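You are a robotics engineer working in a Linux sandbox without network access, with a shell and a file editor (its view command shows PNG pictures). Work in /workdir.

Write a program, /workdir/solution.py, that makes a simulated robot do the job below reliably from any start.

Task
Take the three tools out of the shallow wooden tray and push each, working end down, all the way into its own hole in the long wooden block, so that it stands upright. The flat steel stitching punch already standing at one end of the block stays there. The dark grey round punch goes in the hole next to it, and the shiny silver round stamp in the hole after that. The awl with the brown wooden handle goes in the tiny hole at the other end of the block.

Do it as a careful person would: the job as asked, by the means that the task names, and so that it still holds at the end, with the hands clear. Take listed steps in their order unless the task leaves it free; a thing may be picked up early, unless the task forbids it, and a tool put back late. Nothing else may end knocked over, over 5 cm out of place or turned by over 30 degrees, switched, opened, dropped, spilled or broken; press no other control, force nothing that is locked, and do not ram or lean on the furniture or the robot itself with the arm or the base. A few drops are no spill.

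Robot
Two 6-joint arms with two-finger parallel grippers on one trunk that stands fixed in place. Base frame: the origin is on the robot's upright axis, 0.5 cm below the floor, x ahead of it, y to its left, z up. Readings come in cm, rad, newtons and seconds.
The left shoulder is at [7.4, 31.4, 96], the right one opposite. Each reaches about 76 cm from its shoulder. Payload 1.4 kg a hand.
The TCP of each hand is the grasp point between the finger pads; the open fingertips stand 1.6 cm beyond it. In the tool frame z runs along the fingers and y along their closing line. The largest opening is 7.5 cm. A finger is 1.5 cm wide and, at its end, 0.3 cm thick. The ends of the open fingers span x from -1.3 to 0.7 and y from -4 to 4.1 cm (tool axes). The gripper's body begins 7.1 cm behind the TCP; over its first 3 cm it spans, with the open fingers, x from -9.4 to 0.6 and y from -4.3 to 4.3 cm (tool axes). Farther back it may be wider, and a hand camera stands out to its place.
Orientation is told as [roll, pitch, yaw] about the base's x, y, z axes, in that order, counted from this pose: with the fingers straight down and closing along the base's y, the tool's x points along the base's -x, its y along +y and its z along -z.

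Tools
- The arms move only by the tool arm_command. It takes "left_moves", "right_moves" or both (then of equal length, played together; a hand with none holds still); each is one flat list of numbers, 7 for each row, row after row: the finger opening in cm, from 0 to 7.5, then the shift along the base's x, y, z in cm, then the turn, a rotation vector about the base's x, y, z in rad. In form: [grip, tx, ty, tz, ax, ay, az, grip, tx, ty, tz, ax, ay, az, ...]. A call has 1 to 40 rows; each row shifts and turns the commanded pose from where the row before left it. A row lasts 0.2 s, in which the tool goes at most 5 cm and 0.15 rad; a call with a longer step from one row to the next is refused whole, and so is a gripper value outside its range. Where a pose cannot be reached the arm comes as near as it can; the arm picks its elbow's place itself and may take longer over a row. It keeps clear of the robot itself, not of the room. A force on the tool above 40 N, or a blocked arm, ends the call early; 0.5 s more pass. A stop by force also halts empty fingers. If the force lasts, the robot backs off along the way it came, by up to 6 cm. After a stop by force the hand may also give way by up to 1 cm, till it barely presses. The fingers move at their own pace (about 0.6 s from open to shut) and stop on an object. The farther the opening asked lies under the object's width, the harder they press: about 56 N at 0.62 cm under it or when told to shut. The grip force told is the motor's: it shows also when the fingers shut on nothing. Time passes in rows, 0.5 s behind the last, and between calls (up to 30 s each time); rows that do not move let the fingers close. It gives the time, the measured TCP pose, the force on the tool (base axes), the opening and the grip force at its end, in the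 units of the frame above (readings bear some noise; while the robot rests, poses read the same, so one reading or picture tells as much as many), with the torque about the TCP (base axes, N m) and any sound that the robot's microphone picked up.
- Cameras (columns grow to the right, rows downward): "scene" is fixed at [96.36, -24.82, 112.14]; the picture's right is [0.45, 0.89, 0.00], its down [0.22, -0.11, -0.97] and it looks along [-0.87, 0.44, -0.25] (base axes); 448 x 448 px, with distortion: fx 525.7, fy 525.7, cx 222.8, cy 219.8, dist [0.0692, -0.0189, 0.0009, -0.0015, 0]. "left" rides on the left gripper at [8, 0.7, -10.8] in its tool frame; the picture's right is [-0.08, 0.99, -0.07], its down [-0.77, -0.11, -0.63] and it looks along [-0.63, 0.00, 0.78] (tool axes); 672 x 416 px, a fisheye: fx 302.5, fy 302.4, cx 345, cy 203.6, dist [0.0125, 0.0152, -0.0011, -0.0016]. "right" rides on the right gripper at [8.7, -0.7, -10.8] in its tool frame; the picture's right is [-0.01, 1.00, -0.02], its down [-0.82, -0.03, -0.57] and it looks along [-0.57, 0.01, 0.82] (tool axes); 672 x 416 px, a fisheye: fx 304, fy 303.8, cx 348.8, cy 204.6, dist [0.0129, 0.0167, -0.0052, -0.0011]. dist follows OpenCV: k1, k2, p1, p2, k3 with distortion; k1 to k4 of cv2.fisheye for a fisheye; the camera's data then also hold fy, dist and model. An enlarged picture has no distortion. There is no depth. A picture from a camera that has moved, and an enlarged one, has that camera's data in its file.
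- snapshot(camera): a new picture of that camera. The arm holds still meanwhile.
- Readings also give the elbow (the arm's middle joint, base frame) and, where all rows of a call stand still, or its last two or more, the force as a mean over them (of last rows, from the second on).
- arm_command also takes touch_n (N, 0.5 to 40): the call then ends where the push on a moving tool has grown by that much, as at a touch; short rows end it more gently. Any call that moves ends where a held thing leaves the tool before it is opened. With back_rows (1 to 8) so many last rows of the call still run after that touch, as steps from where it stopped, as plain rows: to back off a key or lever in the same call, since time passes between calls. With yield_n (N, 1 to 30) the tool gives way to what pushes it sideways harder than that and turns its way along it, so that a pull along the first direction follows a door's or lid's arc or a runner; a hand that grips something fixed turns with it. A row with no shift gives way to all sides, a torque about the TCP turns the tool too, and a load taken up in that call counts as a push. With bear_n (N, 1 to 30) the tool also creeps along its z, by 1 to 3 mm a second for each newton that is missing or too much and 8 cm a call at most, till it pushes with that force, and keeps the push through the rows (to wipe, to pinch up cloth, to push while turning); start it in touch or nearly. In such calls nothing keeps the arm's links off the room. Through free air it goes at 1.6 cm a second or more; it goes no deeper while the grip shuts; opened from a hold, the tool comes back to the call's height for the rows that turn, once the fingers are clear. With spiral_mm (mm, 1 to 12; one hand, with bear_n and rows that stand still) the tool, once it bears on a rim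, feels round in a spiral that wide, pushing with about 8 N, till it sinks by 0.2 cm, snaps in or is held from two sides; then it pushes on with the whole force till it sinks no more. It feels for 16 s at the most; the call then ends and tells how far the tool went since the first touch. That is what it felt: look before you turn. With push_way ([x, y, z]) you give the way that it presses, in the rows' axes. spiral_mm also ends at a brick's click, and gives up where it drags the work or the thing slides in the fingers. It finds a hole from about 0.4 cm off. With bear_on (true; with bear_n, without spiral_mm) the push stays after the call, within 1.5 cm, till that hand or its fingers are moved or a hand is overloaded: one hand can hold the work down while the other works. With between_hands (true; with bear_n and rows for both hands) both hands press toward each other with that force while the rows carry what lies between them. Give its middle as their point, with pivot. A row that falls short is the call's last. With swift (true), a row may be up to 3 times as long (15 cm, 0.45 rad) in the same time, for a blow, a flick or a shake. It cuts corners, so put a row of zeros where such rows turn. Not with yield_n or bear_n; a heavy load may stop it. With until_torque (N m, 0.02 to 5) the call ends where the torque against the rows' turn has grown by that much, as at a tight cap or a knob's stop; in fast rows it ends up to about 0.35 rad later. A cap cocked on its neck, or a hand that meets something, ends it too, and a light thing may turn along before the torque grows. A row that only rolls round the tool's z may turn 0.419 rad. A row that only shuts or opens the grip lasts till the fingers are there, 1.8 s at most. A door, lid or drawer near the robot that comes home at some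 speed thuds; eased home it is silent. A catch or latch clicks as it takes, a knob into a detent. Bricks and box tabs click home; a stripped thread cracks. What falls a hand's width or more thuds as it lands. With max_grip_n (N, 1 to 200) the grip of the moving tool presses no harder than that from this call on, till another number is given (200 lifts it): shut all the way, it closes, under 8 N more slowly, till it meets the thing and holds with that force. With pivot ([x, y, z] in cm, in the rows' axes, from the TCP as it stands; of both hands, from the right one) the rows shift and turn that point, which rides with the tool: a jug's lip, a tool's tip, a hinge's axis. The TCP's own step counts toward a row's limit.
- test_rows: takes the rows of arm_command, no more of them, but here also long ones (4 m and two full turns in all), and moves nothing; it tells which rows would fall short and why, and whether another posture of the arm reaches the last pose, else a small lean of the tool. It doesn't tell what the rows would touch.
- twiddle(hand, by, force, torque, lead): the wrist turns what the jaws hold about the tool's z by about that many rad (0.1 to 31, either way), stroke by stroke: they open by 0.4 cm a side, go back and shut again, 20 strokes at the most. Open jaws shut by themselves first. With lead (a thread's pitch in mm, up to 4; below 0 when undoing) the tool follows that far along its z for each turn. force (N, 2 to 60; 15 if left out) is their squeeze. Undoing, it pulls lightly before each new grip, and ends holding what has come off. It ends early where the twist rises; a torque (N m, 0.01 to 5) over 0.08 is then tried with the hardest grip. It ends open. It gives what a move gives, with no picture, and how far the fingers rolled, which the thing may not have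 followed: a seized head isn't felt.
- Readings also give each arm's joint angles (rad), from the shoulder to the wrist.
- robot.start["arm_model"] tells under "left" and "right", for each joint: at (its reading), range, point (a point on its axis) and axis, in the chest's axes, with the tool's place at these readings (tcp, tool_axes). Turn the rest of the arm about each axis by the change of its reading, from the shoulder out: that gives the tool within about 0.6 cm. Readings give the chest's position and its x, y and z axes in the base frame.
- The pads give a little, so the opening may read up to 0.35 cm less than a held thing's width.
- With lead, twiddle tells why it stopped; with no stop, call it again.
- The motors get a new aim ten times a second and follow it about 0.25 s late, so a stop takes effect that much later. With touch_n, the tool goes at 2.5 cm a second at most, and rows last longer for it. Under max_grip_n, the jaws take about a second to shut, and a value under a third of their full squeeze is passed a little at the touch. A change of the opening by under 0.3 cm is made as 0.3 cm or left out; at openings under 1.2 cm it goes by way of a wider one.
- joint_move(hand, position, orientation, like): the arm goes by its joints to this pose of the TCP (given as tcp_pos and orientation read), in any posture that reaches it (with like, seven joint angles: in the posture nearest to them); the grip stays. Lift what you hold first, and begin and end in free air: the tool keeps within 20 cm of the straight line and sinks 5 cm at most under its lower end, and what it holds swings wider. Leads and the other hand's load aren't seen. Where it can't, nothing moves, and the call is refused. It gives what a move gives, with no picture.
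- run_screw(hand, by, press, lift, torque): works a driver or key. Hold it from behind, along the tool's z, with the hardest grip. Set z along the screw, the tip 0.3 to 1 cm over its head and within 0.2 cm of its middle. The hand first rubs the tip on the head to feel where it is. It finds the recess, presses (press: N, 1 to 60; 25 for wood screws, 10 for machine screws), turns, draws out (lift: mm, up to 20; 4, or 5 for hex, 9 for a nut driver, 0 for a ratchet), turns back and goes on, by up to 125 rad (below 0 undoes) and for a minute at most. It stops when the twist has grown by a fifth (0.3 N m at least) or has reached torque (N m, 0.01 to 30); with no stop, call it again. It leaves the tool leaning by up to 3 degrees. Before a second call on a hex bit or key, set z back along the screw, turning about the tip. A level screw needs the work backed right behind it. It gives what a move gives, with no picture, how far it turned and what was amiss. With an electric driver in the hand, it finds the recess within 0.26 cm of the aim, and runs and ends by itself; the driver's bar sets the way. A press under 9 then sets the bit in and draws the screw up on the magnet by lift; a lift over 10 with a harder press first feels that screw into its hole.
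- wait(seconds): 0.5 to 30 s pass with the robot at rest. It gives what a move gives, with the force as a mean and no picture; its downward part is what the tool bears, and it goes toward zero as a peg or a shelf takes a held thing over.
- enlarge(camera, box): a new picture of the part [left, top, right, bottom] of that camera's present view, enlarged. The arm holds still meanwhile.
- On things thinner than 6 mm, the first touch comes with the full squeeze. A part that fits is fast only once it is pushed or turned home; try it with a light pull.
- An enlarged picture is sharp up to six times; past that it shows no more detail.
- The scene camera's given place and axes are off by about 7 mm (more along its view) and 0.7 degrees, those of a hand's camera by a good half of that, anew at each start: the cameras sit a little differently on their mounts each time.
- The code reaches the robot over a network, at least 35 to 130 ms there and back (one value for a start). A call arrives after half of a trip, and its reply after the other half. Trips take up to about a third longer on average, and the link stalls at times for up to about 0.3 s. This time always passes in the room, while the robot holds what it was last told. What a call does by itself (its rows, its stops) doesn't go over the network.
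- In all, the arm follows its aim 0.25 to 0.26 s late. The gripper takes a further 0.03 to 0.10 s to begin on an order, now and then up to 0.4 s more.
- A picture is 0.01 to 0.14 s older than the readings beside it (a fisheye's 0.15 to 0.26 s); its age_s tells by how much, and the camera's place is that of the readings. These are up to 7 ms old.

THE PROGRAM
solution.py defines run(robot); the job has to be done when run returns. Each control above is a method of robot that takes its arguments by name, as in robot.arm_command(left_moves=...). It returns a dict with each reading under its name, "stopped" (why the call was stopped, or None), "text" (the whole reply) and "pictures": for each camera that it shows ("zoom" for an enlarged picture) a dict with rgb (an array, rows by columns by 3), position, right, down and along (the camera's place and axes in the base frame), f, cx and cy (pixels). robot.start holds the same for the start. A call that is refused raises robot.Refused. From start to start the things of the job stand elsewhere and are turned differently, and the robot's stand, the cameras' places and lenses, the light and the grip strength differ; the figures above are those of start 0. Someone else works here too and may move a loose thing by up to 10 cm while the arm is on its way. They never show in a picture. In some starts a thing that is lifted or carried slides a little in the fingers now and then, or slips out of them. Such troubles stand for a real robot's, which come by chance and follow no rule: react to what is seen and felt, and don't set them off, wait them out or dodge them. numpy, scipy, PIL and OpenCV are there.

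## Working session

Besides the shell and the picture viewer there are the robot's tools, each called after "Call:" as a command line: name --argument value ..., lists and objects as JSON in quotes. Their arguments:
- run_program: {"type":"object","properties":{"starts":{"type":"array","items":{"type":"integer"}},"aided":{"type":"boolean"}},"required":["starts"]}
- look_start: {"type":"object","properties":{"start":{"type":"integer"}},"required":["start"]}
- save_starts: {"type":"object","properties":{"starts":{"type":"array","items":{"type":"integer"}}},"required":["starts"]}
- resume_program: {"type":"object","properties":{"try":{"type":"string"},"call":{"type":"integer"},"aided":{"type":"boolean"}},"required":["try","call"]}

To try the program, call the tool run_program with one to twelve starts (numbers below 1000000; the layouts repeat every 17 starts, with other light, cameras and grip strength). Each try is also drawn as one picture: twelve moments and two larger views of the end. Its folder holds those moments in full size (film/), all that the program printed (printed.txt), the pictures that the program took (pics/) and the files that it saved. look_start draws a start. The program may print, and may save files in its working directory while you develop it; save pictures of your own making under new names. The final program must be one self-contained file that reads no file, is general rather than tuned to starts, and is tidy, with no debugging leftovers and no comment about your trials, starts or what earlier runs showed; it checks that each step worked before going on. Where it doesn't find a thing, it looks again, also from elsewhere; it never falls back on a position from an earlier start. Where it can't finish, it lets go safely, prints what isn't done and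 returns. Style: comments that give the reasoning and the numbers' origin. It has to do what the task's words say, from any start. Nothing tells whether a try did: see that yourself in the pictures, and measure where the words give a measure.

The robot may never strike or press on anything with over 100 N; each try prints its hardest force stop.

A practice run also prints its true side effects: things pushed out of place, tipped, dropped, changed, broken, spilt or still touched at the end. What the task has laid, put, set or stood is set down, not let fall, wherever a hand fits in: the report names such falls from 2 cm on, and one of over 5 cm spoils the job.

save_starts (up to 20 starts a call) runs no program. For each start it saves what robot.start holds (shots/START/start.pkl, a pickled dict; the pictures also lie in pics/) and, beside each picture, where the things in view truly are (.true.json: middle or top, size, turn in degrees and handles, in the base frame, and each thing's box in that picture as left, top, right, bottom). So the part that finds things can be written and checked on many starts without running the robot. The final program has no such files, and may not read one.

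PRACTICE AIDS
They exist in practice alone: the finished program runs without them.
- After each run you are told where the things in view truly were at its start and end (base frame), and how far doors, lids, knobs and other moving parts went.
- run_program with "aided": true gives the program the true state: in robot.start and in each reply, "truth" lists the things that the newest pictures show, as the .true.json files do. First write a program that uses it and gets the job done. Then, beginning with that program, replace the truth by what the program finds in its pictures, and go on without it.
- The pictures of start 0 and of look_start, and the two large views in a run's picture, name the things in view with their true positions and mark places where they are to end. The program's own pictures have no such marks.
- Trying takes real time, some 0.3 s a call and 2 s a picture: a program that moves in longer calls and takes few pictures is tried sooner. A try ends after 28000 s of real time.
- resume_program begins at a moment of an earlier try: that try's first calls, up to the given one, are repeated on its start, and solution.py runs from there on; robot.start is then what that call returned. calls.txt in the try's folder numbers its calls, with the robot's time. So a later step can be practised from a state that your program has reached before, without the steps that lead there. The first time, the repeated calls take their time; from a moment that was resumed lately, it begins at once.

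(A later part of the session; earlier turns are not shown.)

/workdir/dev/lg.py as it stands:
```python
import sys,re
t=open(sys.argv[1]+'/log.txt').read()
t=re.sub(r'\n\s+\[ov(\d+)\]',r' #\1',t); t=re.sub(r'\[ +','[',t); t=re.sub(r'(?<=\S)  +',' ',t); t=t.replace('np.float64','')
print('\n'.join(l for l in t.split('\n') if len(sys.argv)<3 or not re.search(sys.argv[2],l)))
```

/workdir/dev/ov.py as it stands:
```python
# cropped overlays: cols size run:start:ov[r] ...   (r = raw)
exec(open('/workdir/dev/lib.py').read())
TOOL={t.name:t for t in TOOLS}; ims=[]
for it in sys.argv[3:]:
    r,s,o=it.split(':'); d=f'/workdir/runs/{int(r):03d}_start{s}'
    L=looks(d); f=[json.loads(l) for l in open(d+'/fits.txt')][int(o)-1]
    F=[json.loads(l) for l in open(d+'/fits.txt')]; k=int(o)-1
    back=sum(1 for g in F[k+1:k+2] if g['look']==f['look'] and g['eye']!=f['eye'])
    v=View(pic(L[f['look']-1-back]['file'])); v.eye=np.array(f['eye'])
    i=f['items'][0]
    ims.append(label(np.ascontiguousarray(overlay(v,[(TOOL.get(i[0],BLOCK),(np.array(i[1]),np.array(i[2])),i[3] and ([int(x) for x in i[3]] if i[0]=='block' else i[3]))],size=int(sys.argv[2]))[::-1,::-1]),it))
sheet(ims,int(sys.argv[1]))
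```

```bash
cd /workdir && for d in runs/020_*; do echo $d; grep -a -E 'EXP|TROUBLE' $d/log.txt | tr -s ' ' | cut -c5-110; done
```

```text
runs/020_start214
eased [ 0.1 -0.1 -3.15] tilt 2 2.7 [ 51.44 -13.41 90.12] [-1.7, 0.0, -0.2]
open [ 0.1 -0.2 -3.15] tilt 2 4.49 [ 51.44 -13.41 90.12] [-1.4, 0.1, 0.0]
left [ 0.1 -0.2 -3.15] tilt 2 4.49 [ 50.04 -13.03 95.44] [0.5, -0.8, -1.4]
eased [ 0.2 0. -3.15] tilt 1 2.7 [ 50.99 -13.14 90.54] [-2.5, -1.8, -0.6]
light [ 0.4 -0.1 -3.15] tilt 6 2.81 [ 50.99 -13.15 90.54] [-2.8, -1.2, -0.2]
ajar [ 0.4 -0.1 -3.15] tilt 6 3.31 [ 51. -13.14 90.54] [-3.7, -1.3, -0.8]
open [ 0.4 -0.1 -3.15] tilt 6 4.99 [ 51. -13.15 90.54] [-1.8, -0.7, -0.4]
left [ 0.4 -0.1 -3.15] tilt 6 4.99 [ 49.49 -12.7 95.72] [5.1, 2.3, 0.1]
eased [ 0.2 0. -3.15] tilt 1 2.67 [ 51.02 -13.07 90.57] [0.8, 1.1, 1.8]
open [ 0.2 0. -3.15] tilt 1 4.58 [ 51.1 -13.06 90.56] [1.3, 2.4, 1.2]
left [ 0.2 0. -3.15] tilt 1 4.58 [ 49.09 -12.57 95.42] [0.7, -0.2, -1.9]
eased [ 0.2 0.1 -3.15] tilt 1 2.7 [ 51.05 -13.08 90.41] [-1.1, 0.1, -0.1]
light [ 0.4 0. -3.15] tilt 6 2.81 [ 51.06 -13.1 90.41] [-0.2, 1.0, 0.8]
ajar [ 0.4 0. -3.15] tilt 6 3.31 [ 51.06 -13.1 90.41] [0.0, -0.7, 0.0]
open [ 0.4 0. -3.15] tilt 6 4.99 [ 51.07 -13.09 90.42] [0.0, 1.5, -0.4]
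left [ 0.4 0. -3.15] tilt 6 4.99 [ 49.32 -12.45 95.6 ] [0.2, -0.5, -3.0]
eased [ 0.2 0.1 -3.15] tilt 2 2.67 [ 51.12 -13.06 90.33] [1.3, 1.0, 0.4]
open [ 0.3 -0.5 -3.15] tilt 8 4.58 [ 51.14 -13.09 90.33] [1.5, 0.3, 0.2]
left [ 0.3 -0.5 -3.15] tilt 8 4.58 [ 49.24 -12.31 95.33] [1.0, -0.7, -2.2]
eased [ 0.2 0.1 -3.15] tilt 1 2.64 [ 51.07 -13.28 90.33] [-1.5, -0.6, -1.0]
light [ 0.4 0. -3.15] tilt 6 2.75 [ 51.07 -13.28 90.33] [-1.4, -1.2, 0.6]
ajar [ 0.4 0. -3.15] tilt 6 3.25 [ 51.07 -13.28 90.33] [-0.4, 0.2, -0.6]
open [ 0.4 0. -3.15] tilt 6 4.96 [ 51.07 -13.28 90.33] [-0.2, 0.7, -0.4]
left [ 0.4 0. -3.15] tilt 6 4.96 [ 49.12 -12.32 95.16] [-0.2, -0.5, -2.3]
runs/020_start215
eased [ 0.3 -0.1 -3.15] tilt 2 2.64 [ 49.76 -32.31 90.95] [0.4, -0.9, 0.4]
open [ 0.3 -0.1 -3.15] tilt 2 4.56 [ 49.77 -32.31 90.96] [1.8, 0.2, 0.5]
left [ 0.3 -0.1 -3.15] tilt 2 4.56 [ 48.05 -32.28 96.21] [-0.1, -0.1, -3.1]
eased [ 0.2 0.1 -3.15] tilt 2 2.62 [ 49.18 -32.28 90.92] [-3.6, -0.1, -0.8]
light [ 0.3 0.1 -3.15] tilt 4 2.72 [ 49.21 -32.3 90.95] [-2.6, -1.0, -0.8]
ajar [ 0.3 0.1 -3.15] tilt 4 3.32 [ 49.21 -32.31 90.95] [-2.3, 0.1, -1.3]
open [ 0.3 0.1 -3.15] tilt 4 5.02 [ 49.23 -32.3 90.95] [-2.0, 0.4, -1.1]
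left [ 0.3 0.1 -3.15] tilt 4 5.02 [ 47.13 -32.35 96.03] [0.2, 0.0, -3.3]
eased [ 0.3 -0.1 -3.15] tilt 2 2.6 [ 49.28 -32.55 91.04] [0.6, 0.1, 0.2]
open [ 0.3 -0.1 -3.15] tilt 2 4.52 [ 49.23 -32.52 91. ] [-2.9, 0.1, -1.5]
left [ 0.3 -0.1 -3.15] tilt 2 4.52 [ 47.31 -32.54 96.08] [-0.1, 0.1, -3.7]
BLE 112 192.4 the awl is not to be seen at its hole
eased [ 0.2 -0.1 -3.15] tilt 1 2.6 [ 48.94 -32.4 91.06] [-0.7, 0.0, 0.6]
open [ 0.1 0.4 -3.15] tilt 6 4.52 [ 49.07 -32.44 91.17] [0.4, -0.6, 0.6]
left [-0.2 0.4 -3.15] tilt 6 4.52 [ 46.91 -32.4 95.96] [0.3, 0.4, -3.0]
eased [ 0.2 0.1 -3.15] tilt 1 2.6 [ 49.2 -32.39 90.8 ] [-1.2, 0.4, -0.5]
light [ 0.3 0.1 -3.15] tilt 3 2.72 [ 49.2 -32.43 90.8 ] [0.0, -0.3, 0.3]
ajar [ 0.3 0.1 -3.15] tilt 3 3.32 [ 49.2 -32.44 90.8 ] [-0.4, -0.4, -1.1]
open [ 0.3 0.1 -3.15] tilt 3 5.02 [ 49.21 -32.44 90.8 ] [-0.4, 0.6, -1.4]
left [ 0.3 0.1 -3.15] tilt 3 5.02 [ 47.2 -32.55 96.01] [1.1, 0.6, -2.2]
eased [ 0.2 0.1 -3.15] tilt 2 2.6 [ 49.12 -32.17 91.06] [-2.7, -0.8, 0.3]
open [ 0.2 0.1 -3.15] tilt 2 4.52 [ 49.12 -32.19 91.07] [-1.7, 0.4, 0.0]
left [ 0.2 0.1 -3.15] tilt 2 4.52 [ 47.11 -32.27 96.09] [0.5, -0.3, -2.0]
eased [ 0.2 -0.1 -3.15] tilt 2 2.6 [ 49.18 -32.61 90.84] [-3.4, -0.8, -0.6]
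light [ 0.5 0. -3.15] tilt 6 2.72 [ 49.18 -32.58 90.84] [-1.6, -0.9, 0.2]
ajar [ 0.5 0. -3.15] tilt 6 3.32 [ 49.18 -32.58 90.84] [-1.1, 0.5, -1.5]
open [ 0.5 0. -3.15] tilt 6 5.02 [ 49.18 -32.58 90.84] [-1.0, -0.5, -0.9]
left [ 0.5 0. -3.15] tilt 6 5.02 [ 47.36 -32.62 96.14] [-0.1, -0.1, -3.3]
eased [ 0.2 -0.1 -3.15] tilt 2 2.62 [ 49.07 -32.59 90.96] [-2.1, 0.3, -0.6]
open [ 0.2 -0.1 -3.15] tilt 2 4.52 [ 49.11 -32.59 91.01] [-0.9, -0.4, -0.4]
left [ 0.2 -0.1 -3.15] tilt 2 4.52 [ 46.88 -32.71 95.84] [0.7, 0.0, -2.2]
BLE 228 346.5 the awl is not to be seen at its hole
eased [ 0.2 -0.1 -3.15] tilt 2 2.6 [ 49.45 -32.52 90.98] [0.3, 0.2, 0.6]
open [ 0.2 -0.1 -3.15] tilt 2 4.52 [ 49.4 -32.5 90.94] [-2.2, 0.2, -0.4]
left [ 0.2 -0.1 -3.15] tilt 2 4.52 [ 47.51 -32.48 96.02] [0.7, 0.6, -4.6]
BLE 263 410.1 the awl is not to be seen at its hole
eased [ 0.2 -0.1 -3.15] tilt 1 2.62 [ 49.39 -32.32 91.11] [0.5, 0.0, 0.0]
open [ 0.2 -0.1 -3.15] tilt 1 4.52 [ 49.39 -32.3 91.11] [1.6, -0.6, 0.6]
left [ 0.2 -0.1 -3.15] tilt 1 4.52 [ 47.33 -32.27 96.28] [1.3, -1.0, -2.6]
BLE 292 465.4 the awl is not to be seen at its hole
eased [ 0.2 0. -3.15] tilt 1 2.6 [ 49.52 -32.48 91.01] [0.9, 0.1, 1.0]
open [ 0.2 0. -3.15] tilt 1 4.52 [ 49.65 -32.49 91.1 ] [-1.8, 0.7, 0.5]
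left [ 0.2 0. -3.15] tilt 1 4.52 [ 47.31 -32.46 95.9 ] [3.5, 0.9, -1.9]
BLE 321 520.5 the awl is not to be seen at its hole
eased [ 0.3 0.1 -3.15] tilt 2 2.6 [ 49.58 -32.57 90.84] [-1.6, 0.8, 1.1]
open [ 0.3 0.1 -3.15] tilt 2 4.52 [ 49.59 -32.58 90.84] [-1.1, 0.4, 1.3]
left [ 0.3 0.1 -3.15] tilt 2 4.52 [ 47.8 -32.5 96.19] [1.2, 0.4, -3.0]
eased [ 0.2 0. -3.15] tilt 2 2.62 [ 49.44 -32.65 90.78] [-1.9, 0.7, -0.4]
light [ 0.2 0. -3.15] tilt 2 2.72 [ 49.44 -32.66 90.79] [0.0, 0.4, 0.0]
ajar [ 0.2 0. -3.15] tilt 2 3.32 [ 49.44 -32.63 90.78] [-1.7, -0.4, -0.3]
open [ 0.2 0. -3.15] tilt 2 5.02 [ 49.44 -32.54 90.78] [-4.9, -0.4, -1.2]
left [ 0.2 0. -3.15] tilt 2 5.02 [ 47.68 -32.67 96.15] [-1.6, 0.7, -3.7]
BLE 376 603.0 the awl is not to be seen at its hole
eased [ 0.2 0. -3.15] tilt 1 2.6 [ 49.55 -32.42 90.76] [2.4, -0.4, 1.1]
open [ 0. 0.5 -3.15] tilt 6 4.5 [ 49.56 -32.39 90.7 ] [1.9, -0.2, 0.8]
left [ 0. 0.5 -3.15] tilt 6 4.5 [ 47.75 -32.38 96.14] [1.1, 0.6, -3.7]
eased [ 0.3 0. -3.15] tilt 3 2.62 [ 49.67 -32.44 91.19] [0.5, 0.2, -0.4]
light [ 0.4 0.1 -3.15] tilt 6 2.72 [ 49.67 -32.43 91.2 ] [1.6, -0.5, 0.1]
ajar [ 0.4 0.1 -3.15] tilt 6 3.32 [ 49.67 -32.43 91.2 ] [1.0, -0.2, 0.5]
open [ 0.4 0.1 -3.15] tilt 6 5.02 [ 49.67 -32.43 91.2 ] [1.2, -0.2, 1.0]
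left [ 0.4 0.1 -3.15] tilt 6 5.02 [ 47.88 -32.44 96.41] [0.8, -0.3, -1.6]
eased [ 0.3 -0.1 -3.15] tilt 1 2.6 [ 49.5 -32.62 91.02] [0.5, 0.1, 1.2]
open [ 0.3 -0.1 -3.15] tilt 1 4.52 [ 49.52 -32.62 91.03] [1.5, 0.3, 0.7]
left [ 0.3 -0.1 -3.15] tilt 1 4.52 [ 47.52 -32.59 96.24] [-0.2, 0.3, -3.4]
BLE 450 705.0 the awl is not to be seen at its hole
eased [ 0.2 0. -3.15] tilt 1 2.6 [ 49.53 -32.45 90.99] [-1.6, 0.4, 1.4]
open [ 0.1 0.5 -3.15] tilt 6 4.52 [ 49.54 -32.44 91. ] [0.0, -0.1, -1.0]
left [ 0.2 0.5 -3.25] tilt 8 4.52 [ 47.53 -32.38 96.05] [1.4, 0.0, -2.3]
```

```bash
cd /workdir && python dev/lg.py runs/020_start215 'travel|block|EXP' | grep -a -B7 'TROUBLE 112' | cut -c1-210;  python dev/lg.py runs/020_start215 'travel|block|EXP' | grep -a -B1 'TROUBLE' | grep -a sight | cut -c1-210; python dev/ov.py 6 280 $(python dev/lg.py runs/020_start215 'travel|block|EXP' | grep -a -B1 'TROUBLE' | grep -ao '#[0-9]*' | head -6 | sed 's/#0*/020:215:/')
```

```text
    pad [9.7 0.13 0.05]
  steer -4 [-4.4, -0.8, 5.0]
sight [-0.1 -0.07 -3.13] [-0.01 -0.03 1. ] [0.57, 0.74] moved [0.05 0.15 0.01] TRUE c-h [0.3 -0.1 -3.15] tilt 2 #033 #034
    pad [9.7 0.18 0.07]
sight [-0.11 -0.03 -3.29] [-0.01 -0.04 1. ] [0.7, 0.73] moved [-0.11 -0.03 -1.29] TRUE c-h [0.3 -0.1 -3.15] tilt 2 #035 #036
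  take right 2.62 [-2.1, 5.6, -2.4] [-2.2, 0.4, 2.1]
sight [-2.89 -2.16 -0.65] [0.29 0.19 0.94] [0.17, 0.19] moved [-0.42 -1.91 0.08] TRUE c-h [0.3 -0.1 -1.45] tilt 2 #037 #038
TROUBLE 112 192.4 the awl is not to be seen at its hole
sight [-2.89 -2.16 -0.65] [0.29 0.19 0.94] [0.17, 0.19] moved [-0.42 -1.91 0.08] TRUE c-h [0.3 -0.1 -1.45] tilt 2 #037 #038
sight [-2.84 -2.09 -0.54] [0.28 0.18 0.94] [0.16, 0.19] moved [-0.28 -1.76 0.02] TRUE c-h [0.3 -0.2 -1.25] tilt 2 #083 #084
sight [-3.03 -2.05 -0.76] [0.29 0.21 0.93] [0.15, 0.15] moved [-0.49 -1.95 0.11] TRUE c-h [0.1 -0.2 -1.55] tilt 3 #099 #100
sight [-3.12 -2.46 -1.54] [0.29 0.2 0.93] [0.22, 0.56] moved [-0.47 -2.05 -1.04] TRUE c-h [0.3 -0.1 -1.35] tilt 2 #111 #112
sight [-2.9 -2.15 -0.54] [0.29 0.18 0.94] [0.17, 0.19] moved [-0.34 -1.83 0.04] TRUE c-h [0.3 -0.1 -1.35] tilt 2 #123 #124
sight [-2.76 -1.95 -0.59] [0.28 0.17 0.95] [0.15, 0.21] moved [-0.32 -1.75 0.04] TRUE c-h [0.2 -0.1 -1.25] tilt 2 #145 #146
sight [-2.94 -1.54 -0.78] [0.27 0.14 0.95] [0.17, 0.22] moved [-0.43 -1.31 0.09] TRUE c-h [0.2 -0.2 -1.45] tilt 3 #175 #176
```

View /workdir/dev/m.png

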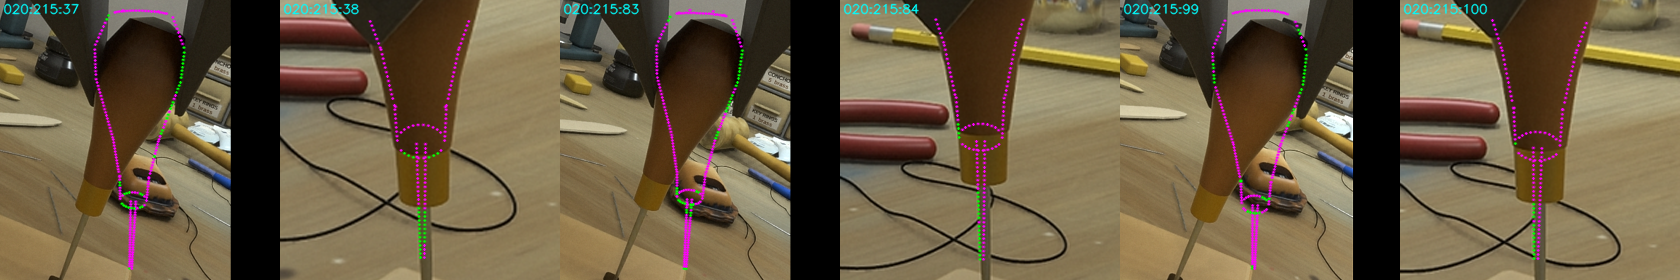

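```bash
cd /workdir && sh dev/build.sh && cat dev/build.sh && wc -l src/* dev/rec.py solution.py && cat src/a_head.py src/b_things.py
```

```text
1609 solution.py
cd /workdir && cat src/[a-y]_*.py dev/rec.py > solution.py && python -c "import ast;ast.parse(open('solution.py').read())" && wc -l solution.py
   104 src/a_head.py
   135 src/b_things.py
   422 src/c_vision.py
   234 src/d_arm.py
   675 src/e_job.py
    39 dev/rec.py
  1609 solution.py
  3218 total
"""Stand the awl, the stamp and the round punch in their holes of the tool block.

The wrists cannot turn a lying tool upright in one grasp, and one arm seldom
reaches both tray and block. So one hand lifts a tool near its middle, the other
takes it over at its rear end and lowers it into its hole, and the first watches
from the side. The arms' readings are off by up to a centimetre and some degrees
while the holes leave 2 mm of play, so every fine move is made from what a hand's
own camera sees: known outlines are fitted to the edges in enlarged pictures.

Lengths are in cm, angles in rad. A pose is a pair (place, matrix of axes).
"""
import itertools

import cv2
import numpy as np
from scipy.spatial import cKDTree
from scipy.spatial.distance import cdist
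from scipy.spatial.transform import Rotation

DEG = np.pi / 180
UP = np.array([0.0, 0.0, 1.0])


# ------------------------------------------------------------------ geometry

def first(pair):
    return pair[0]


def unit(v):
    v = np.asarray(v, float)
    return v / (np.linalg.norm(v, axis=-1, keepdims=True) + 1e-12)


def rot(vector):
    return Rotation.from_rotvec(vector).as_matrix()


def rotvec(matrix):
    return Rotation.from_matrix(matrix).as_rotvec()


def heading(angle):
    return np.array([np.cos(angle), np.sin(angle), 0.0])


def azimuth(v):
    return np.arctan2(v[..., 1], v[..., 0])


def across(v, axis):
    """The part of v at right angles to the unit vector axis."""
    return v - (v @ axis) * axis


def turn_between(a, b):
    """Rotation vector of the shortest turn from direction a to direction b."""
    normal = np.cross(a, b)
    return unit(normal) * np.arctan2(np.linalg.norm(normal), a @ b)


def frame(x, z):
    """Axes with this x, and z as near to the given one as it can be."""
    x = unit(x)
    z = unit(across(z, x))
    return np.column_stack([x, np.cross(z, x), z])


def compose(a, b):
    """The pose b, given in the frame of a (which may be a stack of poses)."""
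    return a[0] + a[1] @ b[0], a[1] @ b[1]


def inverse(a):
    return -a[1].T @ a[0], a[1].T


def placed(pose, points):
    return pose[0] + np.asarray(points, float) @ pose[1].T


def turned_about(pose, point, vector):
    turn = rot(vector)
    return point + turn @ (pose[0] - point), turn @ pose[1]


def shifted(pose, by):
    return pose[0] + by, pose[1]


def backed(pose, by):
    """The pose moved by a vector in its own axes."""
    return compose(pose, (np.asarray(by, float), np.eye(3)))


def balls(centres, radii):
    return np.column_stack([centres, np.broadcast_to(radii, len(centres))])


def gap_between(some, others):
    """The least distance between two sets of balls."""
    return (cdist(some[:, :3], others[:, :3]) - some[:, 3:] - others[:, 3]).min()


# -------------------------------------------------------------------- shapes
# All shapes were measured in enlarged pictures. An outline is a list of points
# with their tangents, in the thing's own frame, as seen from the place `eye`.

def traced(lines, step):
    """An outline along these lines of corner points."""
    points, tangents = [], []
    for line in lines:
        way = np.r_[0, np.cumsum(np.linalg.norm(np.diff(line, axis=0), axis=1))]
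        at = np.linspace(0, way[-1], max(10, int(way[-1] / step)), endpoint=False)
        here, ahead = (np.column_stack([np.interp(w, way, c) for c in line.T]) for w in (at, at + 0.01))
        points.append(here)
        tangents.append(unit(ahead - here))
    return np.vstack(points), np.vstack(tangents)


class Tool:
    """A round tool. Its frame has the origin at the working end, x to the rear."""

    signed = False      # it may be lighter or darker than what lies behind it

    def __init__(self, name, hole, profile, rims, front_grip, rear_grip):
        self.name, self.hole = name, hole
        self.stations, self.radii = np.array(profile, float).T
        self.length = self.stations[-1]
        self.rims = rims
        self.front_grip, self.rear_grip = front_grip, rear_grip

    def radius(self, station):
        return np.interp(station, self.stations, self.radii)

    def at(self, pose, station):
        return pose[0] + np.multiply.outer(station, pose[1][:, 0])

    def middle(self, pose):
        return self.at(pose, self.length / 2)

    def ends(self, pose):
        return self.at(pose, [0, self.length])

    def reversed(self, pose):
        return self.at(pose, self.length), pose[1] * [-1, -1, 1]

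    def balls(self, pose):
        stations = np.linspace(0, self.length - 0.5, 12)
        return balls(self.at(pose, stations), self.radius(stations))

    def outline(self, eye, step, part=None):
        start, end = part or (0.0, self.length)
        s = np.arange(start + step / 2, end, step)
        r = self.radius(s)
        slope = (self.radius(s + 1e-3) - self.radius(s - 1e-3)) / 2e-3
        away = max(np.hypot(eye[1], eye[2]), 1e-6)
        axis = np.array([1.0, 0, 0])
        near = np.array([0, eye[1], eye[2]]) / away
        side = np.cross(axis, near)
        # On the outline the surface's normal is at right angles to the line of sight.
        cos = (r + slope * (eye[0] - s)) / away
        seen = np.abs(cos) < 0.9
        s, r, slope, cos = (a[seen, None] for a in (s, r, slope, cos))
        points, tangents = [], []
        for sign in (-1, 1):
            out = cos * near + sign * np.sqrt(1 - cos ** 2) * side
            points.append(s * axis + r * out)
            tangents.append(axis + slope * out)
        # Of a rim, the far half is outline where its face shows, else the near half.
        for station, radius, faces in self.rims:
            if start <= station <= end:
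                half = -near if (eye[0] - station) * faces > 0 else near
                a = np.linspace(-1, 1, max(3, int(2.5 * radius / step)))[:, None]
                points.append(station * axis + radius * (np.cos(a) * half + np.sin(a) * side))
                tangents.append(np.cos(a) * side - np.sin(a) * half)
        return np.vstack(points), np.vstack(tangents)


# Profiles are (distance from the working end, radius); rims add the way they face.
AWL = Tool("awl", 0,
           [(0, .025), (4.39, .095), (4.4, .49), (5.5, .54), (5.55, .56), (7, .8), (9.25, 1.4),
            (10.3, 1.44), (11.3, 1.0), (11.5, .35)],
           [(0, .025, -1), (4.4, .49, -1), (4.4, .49, 1), (11.3, 1.0, 1)], 5.1, 9.7)
STAMP = Tool("round stamp", 1,
             [(0, .55), (.18, .55), (.19, .65), (.8, .65), (2, .35), (4, .35), (4.1, .4), (9, .4),
              (9.1, .35), (10.5, .35)],
             [(.19, .65, -1), (10.5, .35, 1)], 3.5, 8.9)
PUNCH = Tool("round punch", 2,
             [(0, .21), (2.75, .5), (9.6, .5), (10, .43)],
             [(0, .21, -1), (10, .43, 1)], 3.5, 8.7)
TOOLS = (AWL, STAMP, PUNCH)


class Block:
    """The openings in the block's top. Its frame has the origin in the middle of
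    that face, x toward the stitching punch and z up."""

    signed = True       # an opening is always darker than the wood around it
    SIZE = np.array([20.0, 5.5, 4.0])
    DEPTH = 3.2
    # Place along x, length, width, corner radii at the -x and the +x side.
    HOLES = [(-7.2, .55, .55, .23, .13), (-2.4, 1.55, 1.55, .66, .38),
             (2.4, 1.35, 1.35, .58, .33), (7.2, 2.0, 1.05, .42, .3)]
    # The last one is turned like the stitching punch in it: it only tells the ends apart.
    EXACT = (0, 1, 2)
    PLACES = np.array([(hole[0], 0, 0) for hole in HOLES])

    def outline(self, eye, step, part=None):
        a = np.linspace(0, 2 * np.pi, 97) + 0.01
        out = np.column_stack([np.cos(a), np.sin(a), 0 * a])
        rings = []
        for index in part:
            x, length, width, *radii = self.HOLES[index]
            r = np.where(out[:, :1] < 0, *radii)
            rings.append([x, 0, 0] + np.sign(out) * ([length / 2, width / 2, 0] - r) + r * out)
        return traced(rings, step)


BLOCK = Block()


class Fingers:
    """The wide open fingers as their own camera sees them, in the tool frame."""

    signed = True       # black plastic
    # Along the outer front edge, over the tip and back along the inner rear edge;
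    # y counts from the pad.
    EDGE = np.array([(.55, .92, -1.8), (.55, .63, -.9), (.55, .33, 1.2), (.5, .21, 1.56), (.5, .05, 1.56),
                     (.3, .02, 1.6), (-.5, .02, 1.6), (-2.1, .05, .1)])

    def __init__(self, gap):
        self.gap = gap

    def outline(self, eye, step, part=None):
        edge = self.EDGE + [0, self.gap / 2, 0]
        return traced([edge, edge[::-1] * [1, -1, 1]], step)
```

```bash
cd /workdir && cat src/d_arm.py
```

```text
# ---------------------------------------------------------------------- arms

class Trouble(Exception):
    """A step has not worked; the text tells what was seen or felt."""


class Hopeless(Trouble):
    """Trying again would not help."""


class Slipped(Trouble):
    def __init__(self, tool, place):
        super().__init__(f"the {tool.name} has slipped out of the fingers")
        self.place = place


PAD = np.array([-0.4, 0, 0.25])         # the middle of the pads, in the tool frame
STAND_OFF = np.array([2.5, 0, -5.0])    # from where a hand comes to take a tool over


def in_hand(station, slant):
    """A tool's pose in a hand that holds it at this station. The working end points
    to the camera's side at a slant of 0, and along the fingers at a right angle."""
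    way = np.array([np.cos(slant), 0, np.sin(slant)])
    return PAD + station * way, frame(-way, np.array([0.0, 1, 0]))


def centred(held):
    """A pose in the hand once the pads have closed on it."""
    return held[0] * [1, 0, 1], frame(held[1][:, 0] * [1, 0, 1], np.array([0.0, 1, 0]))


def eased(rows):
    """Shares of a way that would take so many rows at full pace, with a soft start
    and stop: after a sudden stop the joints come to rest less surely."""
    t = np.linspace(0, 1, int(1.5 * rows) + 4)[1:, None]
    return t * t * (3 - 2 * t)


class Arm:
    """One arm with its gripper and its camera.

    The link lengths and joint ranges are those of robot.start["arm_model"]. The
    joints: a swivel, three hinges in one upright plane, a sideways swing, a roll."""

    UPPER, FORE, BEND, WRIST = 26.4, 25.225, 0.2403, 7.4
    LOW = np.array([-2.0, -1.536, 0.40, -1.536, -1.536, -2.059])
    HIGH = np.array([2.0, 2.059, 3.054, 1.536, 1.536, 2.059])
    # How far friction keeps each joint behind its command. These are the lower ends
    # of what the readings show, so that making up for them never overshoots.
    LAG = np.array([3.0, 10.0, 6.0, 3.0, 3.5, 3.0]) / 1000

    def __init__(self, robot, name):
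        self.robot, self.name = robot, name
        self.base = np.array([6.0, 30.0 if name == "left" else -30.0, 96.0])
        self.opening = 7.5
        self.lead = 0.0                     # how far the joints' commands are ahead of them
        self.other = None
        self.tool = self.held = None        # what it holds, and that thing's pose in the hand
        self.failures = 0                   # how many steps have failed since it took that
        self.exit = None                    # the pose that leads straight out of a tight place
        self.read(robot.start)
        self.lens = robot.start["pictures"][name]
        axes = frame(self.lens["right"], np.asarray(self.lens["along"], float))
        self.mount = compose(inverse(self.pose), (np.asarray(self.lens["position"], float), axes))
        self.mount_error = np.zeros(3)

    def read(self, reply):
        turn = Rotation.from_euler("xyz", reply[self.name + "_orientation"]).as_matrix()
        self.pose = np.array(reply[self.name + "_tcp_pos"], float), turn @ np.diag([-1.0, 1, -1])
        self.gap = reply[self.name + "_finger_gap"]

    def chain(self, q):
        """The elbow's place, the wrist hinge's, the swing motor's, and the tool's pose."""
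        out = heading(q[0])
        upper, fore, last, ahead = (np.sin(a) * out + np.cos(a) * UP for a in (
            q[1], q[1] + q[2] - self.BEND, q[1:4].sum(), q[1:4].sum() + np.pi / 2))
        z = np.cos(q[4]) * last + np.sin(q[4]) * heading(q[0] + np.pi / 2)
        x = np.cos(q[5]) * ahead + np.sin(q[5]) * np.cross(z, ahead)
        elbow = self.base + 2 * out + self.UPPER * upper
        hinge = elbow + self.FORE * fore
        wrist = hinge + self.WRIST * last
        return elbow, hinge, wrist - 6.5 * ahead, (wrist + 4.4 * x + 16.63 * z, frame(x, z))

    def pose_at(self, q):
        return self.chain(q)[-1]

    def joints(self, pose):
        """The joint angles for a pose, or for a stack of poses."""
        x, y, z = np.moveaxis(pose[1], -1, 0)
        wrist = pose[0] - 4.4 * x - 16.63 * z - self.base
        out = unit(wrist * [1, 1, 0])
        pitch = np.arctan2((z * out).sum(-1), z[..., 2]) % (2 * np.pi)
        swing = np.arcsin(np.clip((z * np.cross(UP, out)).sum(-1), -1, 1))
        ahead = np.cos(pitch)[..., None] * out - np.sin(pitch)[..., None] * UP
        roll = np.arctan2(-(ahead * y).sum(-1), (ahead * x).sum(-1))
        far = (wrist * out).sum(-1) - 2 - self.WRIST * np.sin(pitch)
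        high = wrist[..., 2] - self.WRIST * np.cos(pitch)
        cos = (far ** 2 + high ** 2 - self.UPPER ** 2 - self.FORE ** 2) / (2 * self.UPPER * self.FORE)
        elbow = np.arccos(np.clip(cos, -1, 1))      # too far gives a straight arm: out of range
        lift = np.arctan2(far, high) - np.arctan2(self.FORE * np.sin(elbow),
                                                  self.UPPER + self.FORE * np.cos(elbow))
        elbow = elbow + self.BEND
        return np.stack([azimuth(out), lift, elbow, pitch - lift - elbow, swing, roll], -1)

    def room(self, pose):
        """How far the tightest joint is from the end of its range."""
        q = self.joints(pose)
        return np.minimum(q - self.LOW, self.HIGH - q).min(-1)

    def hand_balls(self, opening):
        """Balls (x, y, z, radius) that cover the hand, in the tool frame; fingers first."""
        edge = np.array([(.55, 2, -4.9), (.55, .6, -.9), (.4, .1, 1.4), (-.4, .1, 1.4), (-3.6, .6, -1.3),
                         (-9.4, 2, -4.8)]) + [0, opening / 2, 0]
        plate = np.array([(-.7, 3, -6.7), (-8.1, 3, -6.7), (-8.1, -3, -6.7), (-.7, -3, -6.7), (-.7, 3, -6.7)])
        return np.vstack([balls(traced([edge, edge * [1, -1, 1]], 1.0)[0], 0.3), balls(traced([plate], 1.8)[0], 1.6),
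                          (-4.4, 0, -10, 3.3), (-4.4, 0, -13.5, 3.4), (-4.4, 0, -17, 3.8),     # motors
                          (1.5, 0, -11.7, 1.3), (5, 0, -11.7, 1.3), (8.9, 0, -11.7, 2.2)])     # camera

    def balls(self, pose=None, opening=None):
        """Balls that cover the forearm, the hand and what it holds, in the base frame."""
        pose = pose or self.pose
        hand = self.hand_balls(opening or self.opening or self.gap)
        if self.tool:
            hand = np.vstack([hand, self.tool.balls(self.held)])
        elbow, hinge, motor, _ = self.chain(self.joints(pose))
        return np.vstack([balls(placed(pose, hand[:, :3]), hand[:, 3]),
                          balls(np.vstack([np.linspace(elbow, hinge, 6), motor]), 4.3)])

    def send(self, rows):
        try:
            reply = self.robot.arm_command(**{self.name + "_moves": np.ravel(rows).tolist()})
        except self.robot.Refused as refusal:
            raise Trouble(f"a move was refused: {refusal}")
        self.read(reply)
        self.other.read(reply)
        return reply["stopped"]

    def check_hold(self):
        """Empty fingers read 0, the thinnest shaft over 0.5."""
        if self.tool and self.gap < 0.3:
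            tool, self.tool = self.tool, None
            raise Slipped(tool, tool.middle(compose(self.pose, self.held)))

    def follow(self, path, pressing=False):
        """Go through these joint angles, one to a row. Each joint's command runs ahead
        by its lag, else a joint that turns back would stand still for up to a
        centimetre of the tool's way."""
        for row in range(0, len(path), 40):
            part = path[row:row + 40]
            now = self.joints(self.pose)
            ways = np.diff(part, axis=0, prepend=now[None]) * len(part)
            leads = self.LAG * np.clip(ways / 0.002, -1, 1)
            poses = [self.pose_at(q) for q in np.vstack([now + self.lead, part + leads])]
            stopped = self.send([[self.opening, *(b[0] - a[0]), *rotvec(b[1] @ a[1].T)]
                                 for a, b in zip(poses, poses[1:])])
            # What a joint is still short of its goal is sag in free air, and pressure in touch.
            self.lead = 0.0 if stopped else leads[-1] + pressing * (part[-1] - self.joints(self.pose))
            self.check_hold()
            self.other.check_hold()
            if not pressing and (stopped or np.linalg.norm(self.pose_at(part[-1])[0] - self.pose[0]) > 3):
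                raise Trouble(f"the {self.name} arm was stopped on its way")

    def line(self, start, goal, step):
        """Joint angles for a straight line, by so many cm a row."""
        shift, turn = goal[0] - start[0], rotvec(goal[1] @ start[1].T)
        shares = eased(max(np.linalg.norm(shift) / step, np.linalg.norm(turn) / 0.1))
        return self.joints((start[0] + shares * shift, rot(shares * turn) @ start[1]))

    def straight(self, pose, step=2.0, pressing=False):
        """The joints are so soft that a goal 1 cm inside something presses on it with about 8 N."""
        self.follow(self.line(self.pose, pose, step), pressing)

    def leave(self):
        if self.exit:
            way_out, self.exit = self.exit, None
            self.straight(way_out, 1.2)

    def arc(self, start, goal):
        """Joint angles for a smooth swing. A straight line between far poses could
        leave the joints' ranges; this way cannot."""
        start, goal = self.joints(start), self.joints(goal)
        poses = [self.pose_at(q) for q in np.linspace(start, goal, 9)]
        # Rows of 3.5 cm and 0.11 rad at most leave room for the lag within a row's limits.
        pace = max(max(np.linalg.norm(b[0] - a[0]) / 3.5, np.linalg.norm(rotvec(b[1] @ a[1].T)) / 0.11)
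                   for a, b in zip(poses, poses[1:]))
        return start + (goal - start) * eased(8 * pace)

    def grip(self, opening):
        self.opening = float(opening)
        self.send([self.opening] + [0.0] * 6)

    def take(self, tool, pose, station, give=0.25):
        """Shut the fingers on a tool in this pose, and tell by their gap whether they
        have it by the right part, allowing for the pads' give. If not, open again."""
        opening = self.opening
        self.grip(0)
        widest = 2 * tool.radius(station + np.linspace(-1, 2, 9)).max()
        log('  take', self.name, self.gap, self.robot.last['left_wrist_force'], self.robot.last['right_wrist_force'])
        if not 2 * tool.radius(station) - give < self.gap < widest + 0.05:
            self.grip(opening)
            return False
        self.tool, self.held, self.failures = tool, centred(compose(inverse(self.pose), pose)), 0
        return True

    def release(self, tool):
        self.tool = None
        self.grip(max(self.gap, 2 * tool.radius(self.station())) + 1.7)

    def station(self):
        """How far from its working end the tool is held."""
        return placed(inverse(self.held), PAD)[0]

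    def look(self, points, margin):
        """An enlarged picture of these points, with a margin in cm around them."""
        local = placed(inverse(compose(self.pose, self.mount)), np.atleast_2d(points))
        angles = np.arctan2(np.hypot(local[:, :1], local[:, 1:2]), local[:, 2:])
        pixels = [self.lens["cx"], self.lens["cy"]] + self.lens["f"] * angles * unit(local[:, :2])
        pad = self.lens["f"] * margin / np.linalg.norm(local, axis=1, keepdims=True)
        size = np.array(self.lens["rgb"].shape[1::-1])
        low, high = np.clip([(pixels - pad).min(0), (pixels + pad).max(0)], 0, size)
        side = int(np.clip((high - low).max(), size[0] / 6, size[1]))     # sharp up to six times
        left, top = (int(a) for a in np.clip((low + high - side) / 2, 0, size - side))
        reply = self.robot.enlarge(camera=self.name, box=[left, top, left + side, top + side])
        return View(reply["pictures"]["zoom"], self.pose[1] @ self.mount_error)

    def viewpoint(self, target, bearing, dip, distance):
        """The hand's pose that shows the target in the half of the picture that the
        fingers leave free: 19 degrees off the camera's axis."""
        sight = np.cos(dip) * heading(bearing) - np.sin(dip) * UP
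        camera = frame(np.cross(UP, sight), sight) @ rot([-19 * DEG, 0, 0])
        return compose((target - distance * sight, camera), inverse(self.mount))
```

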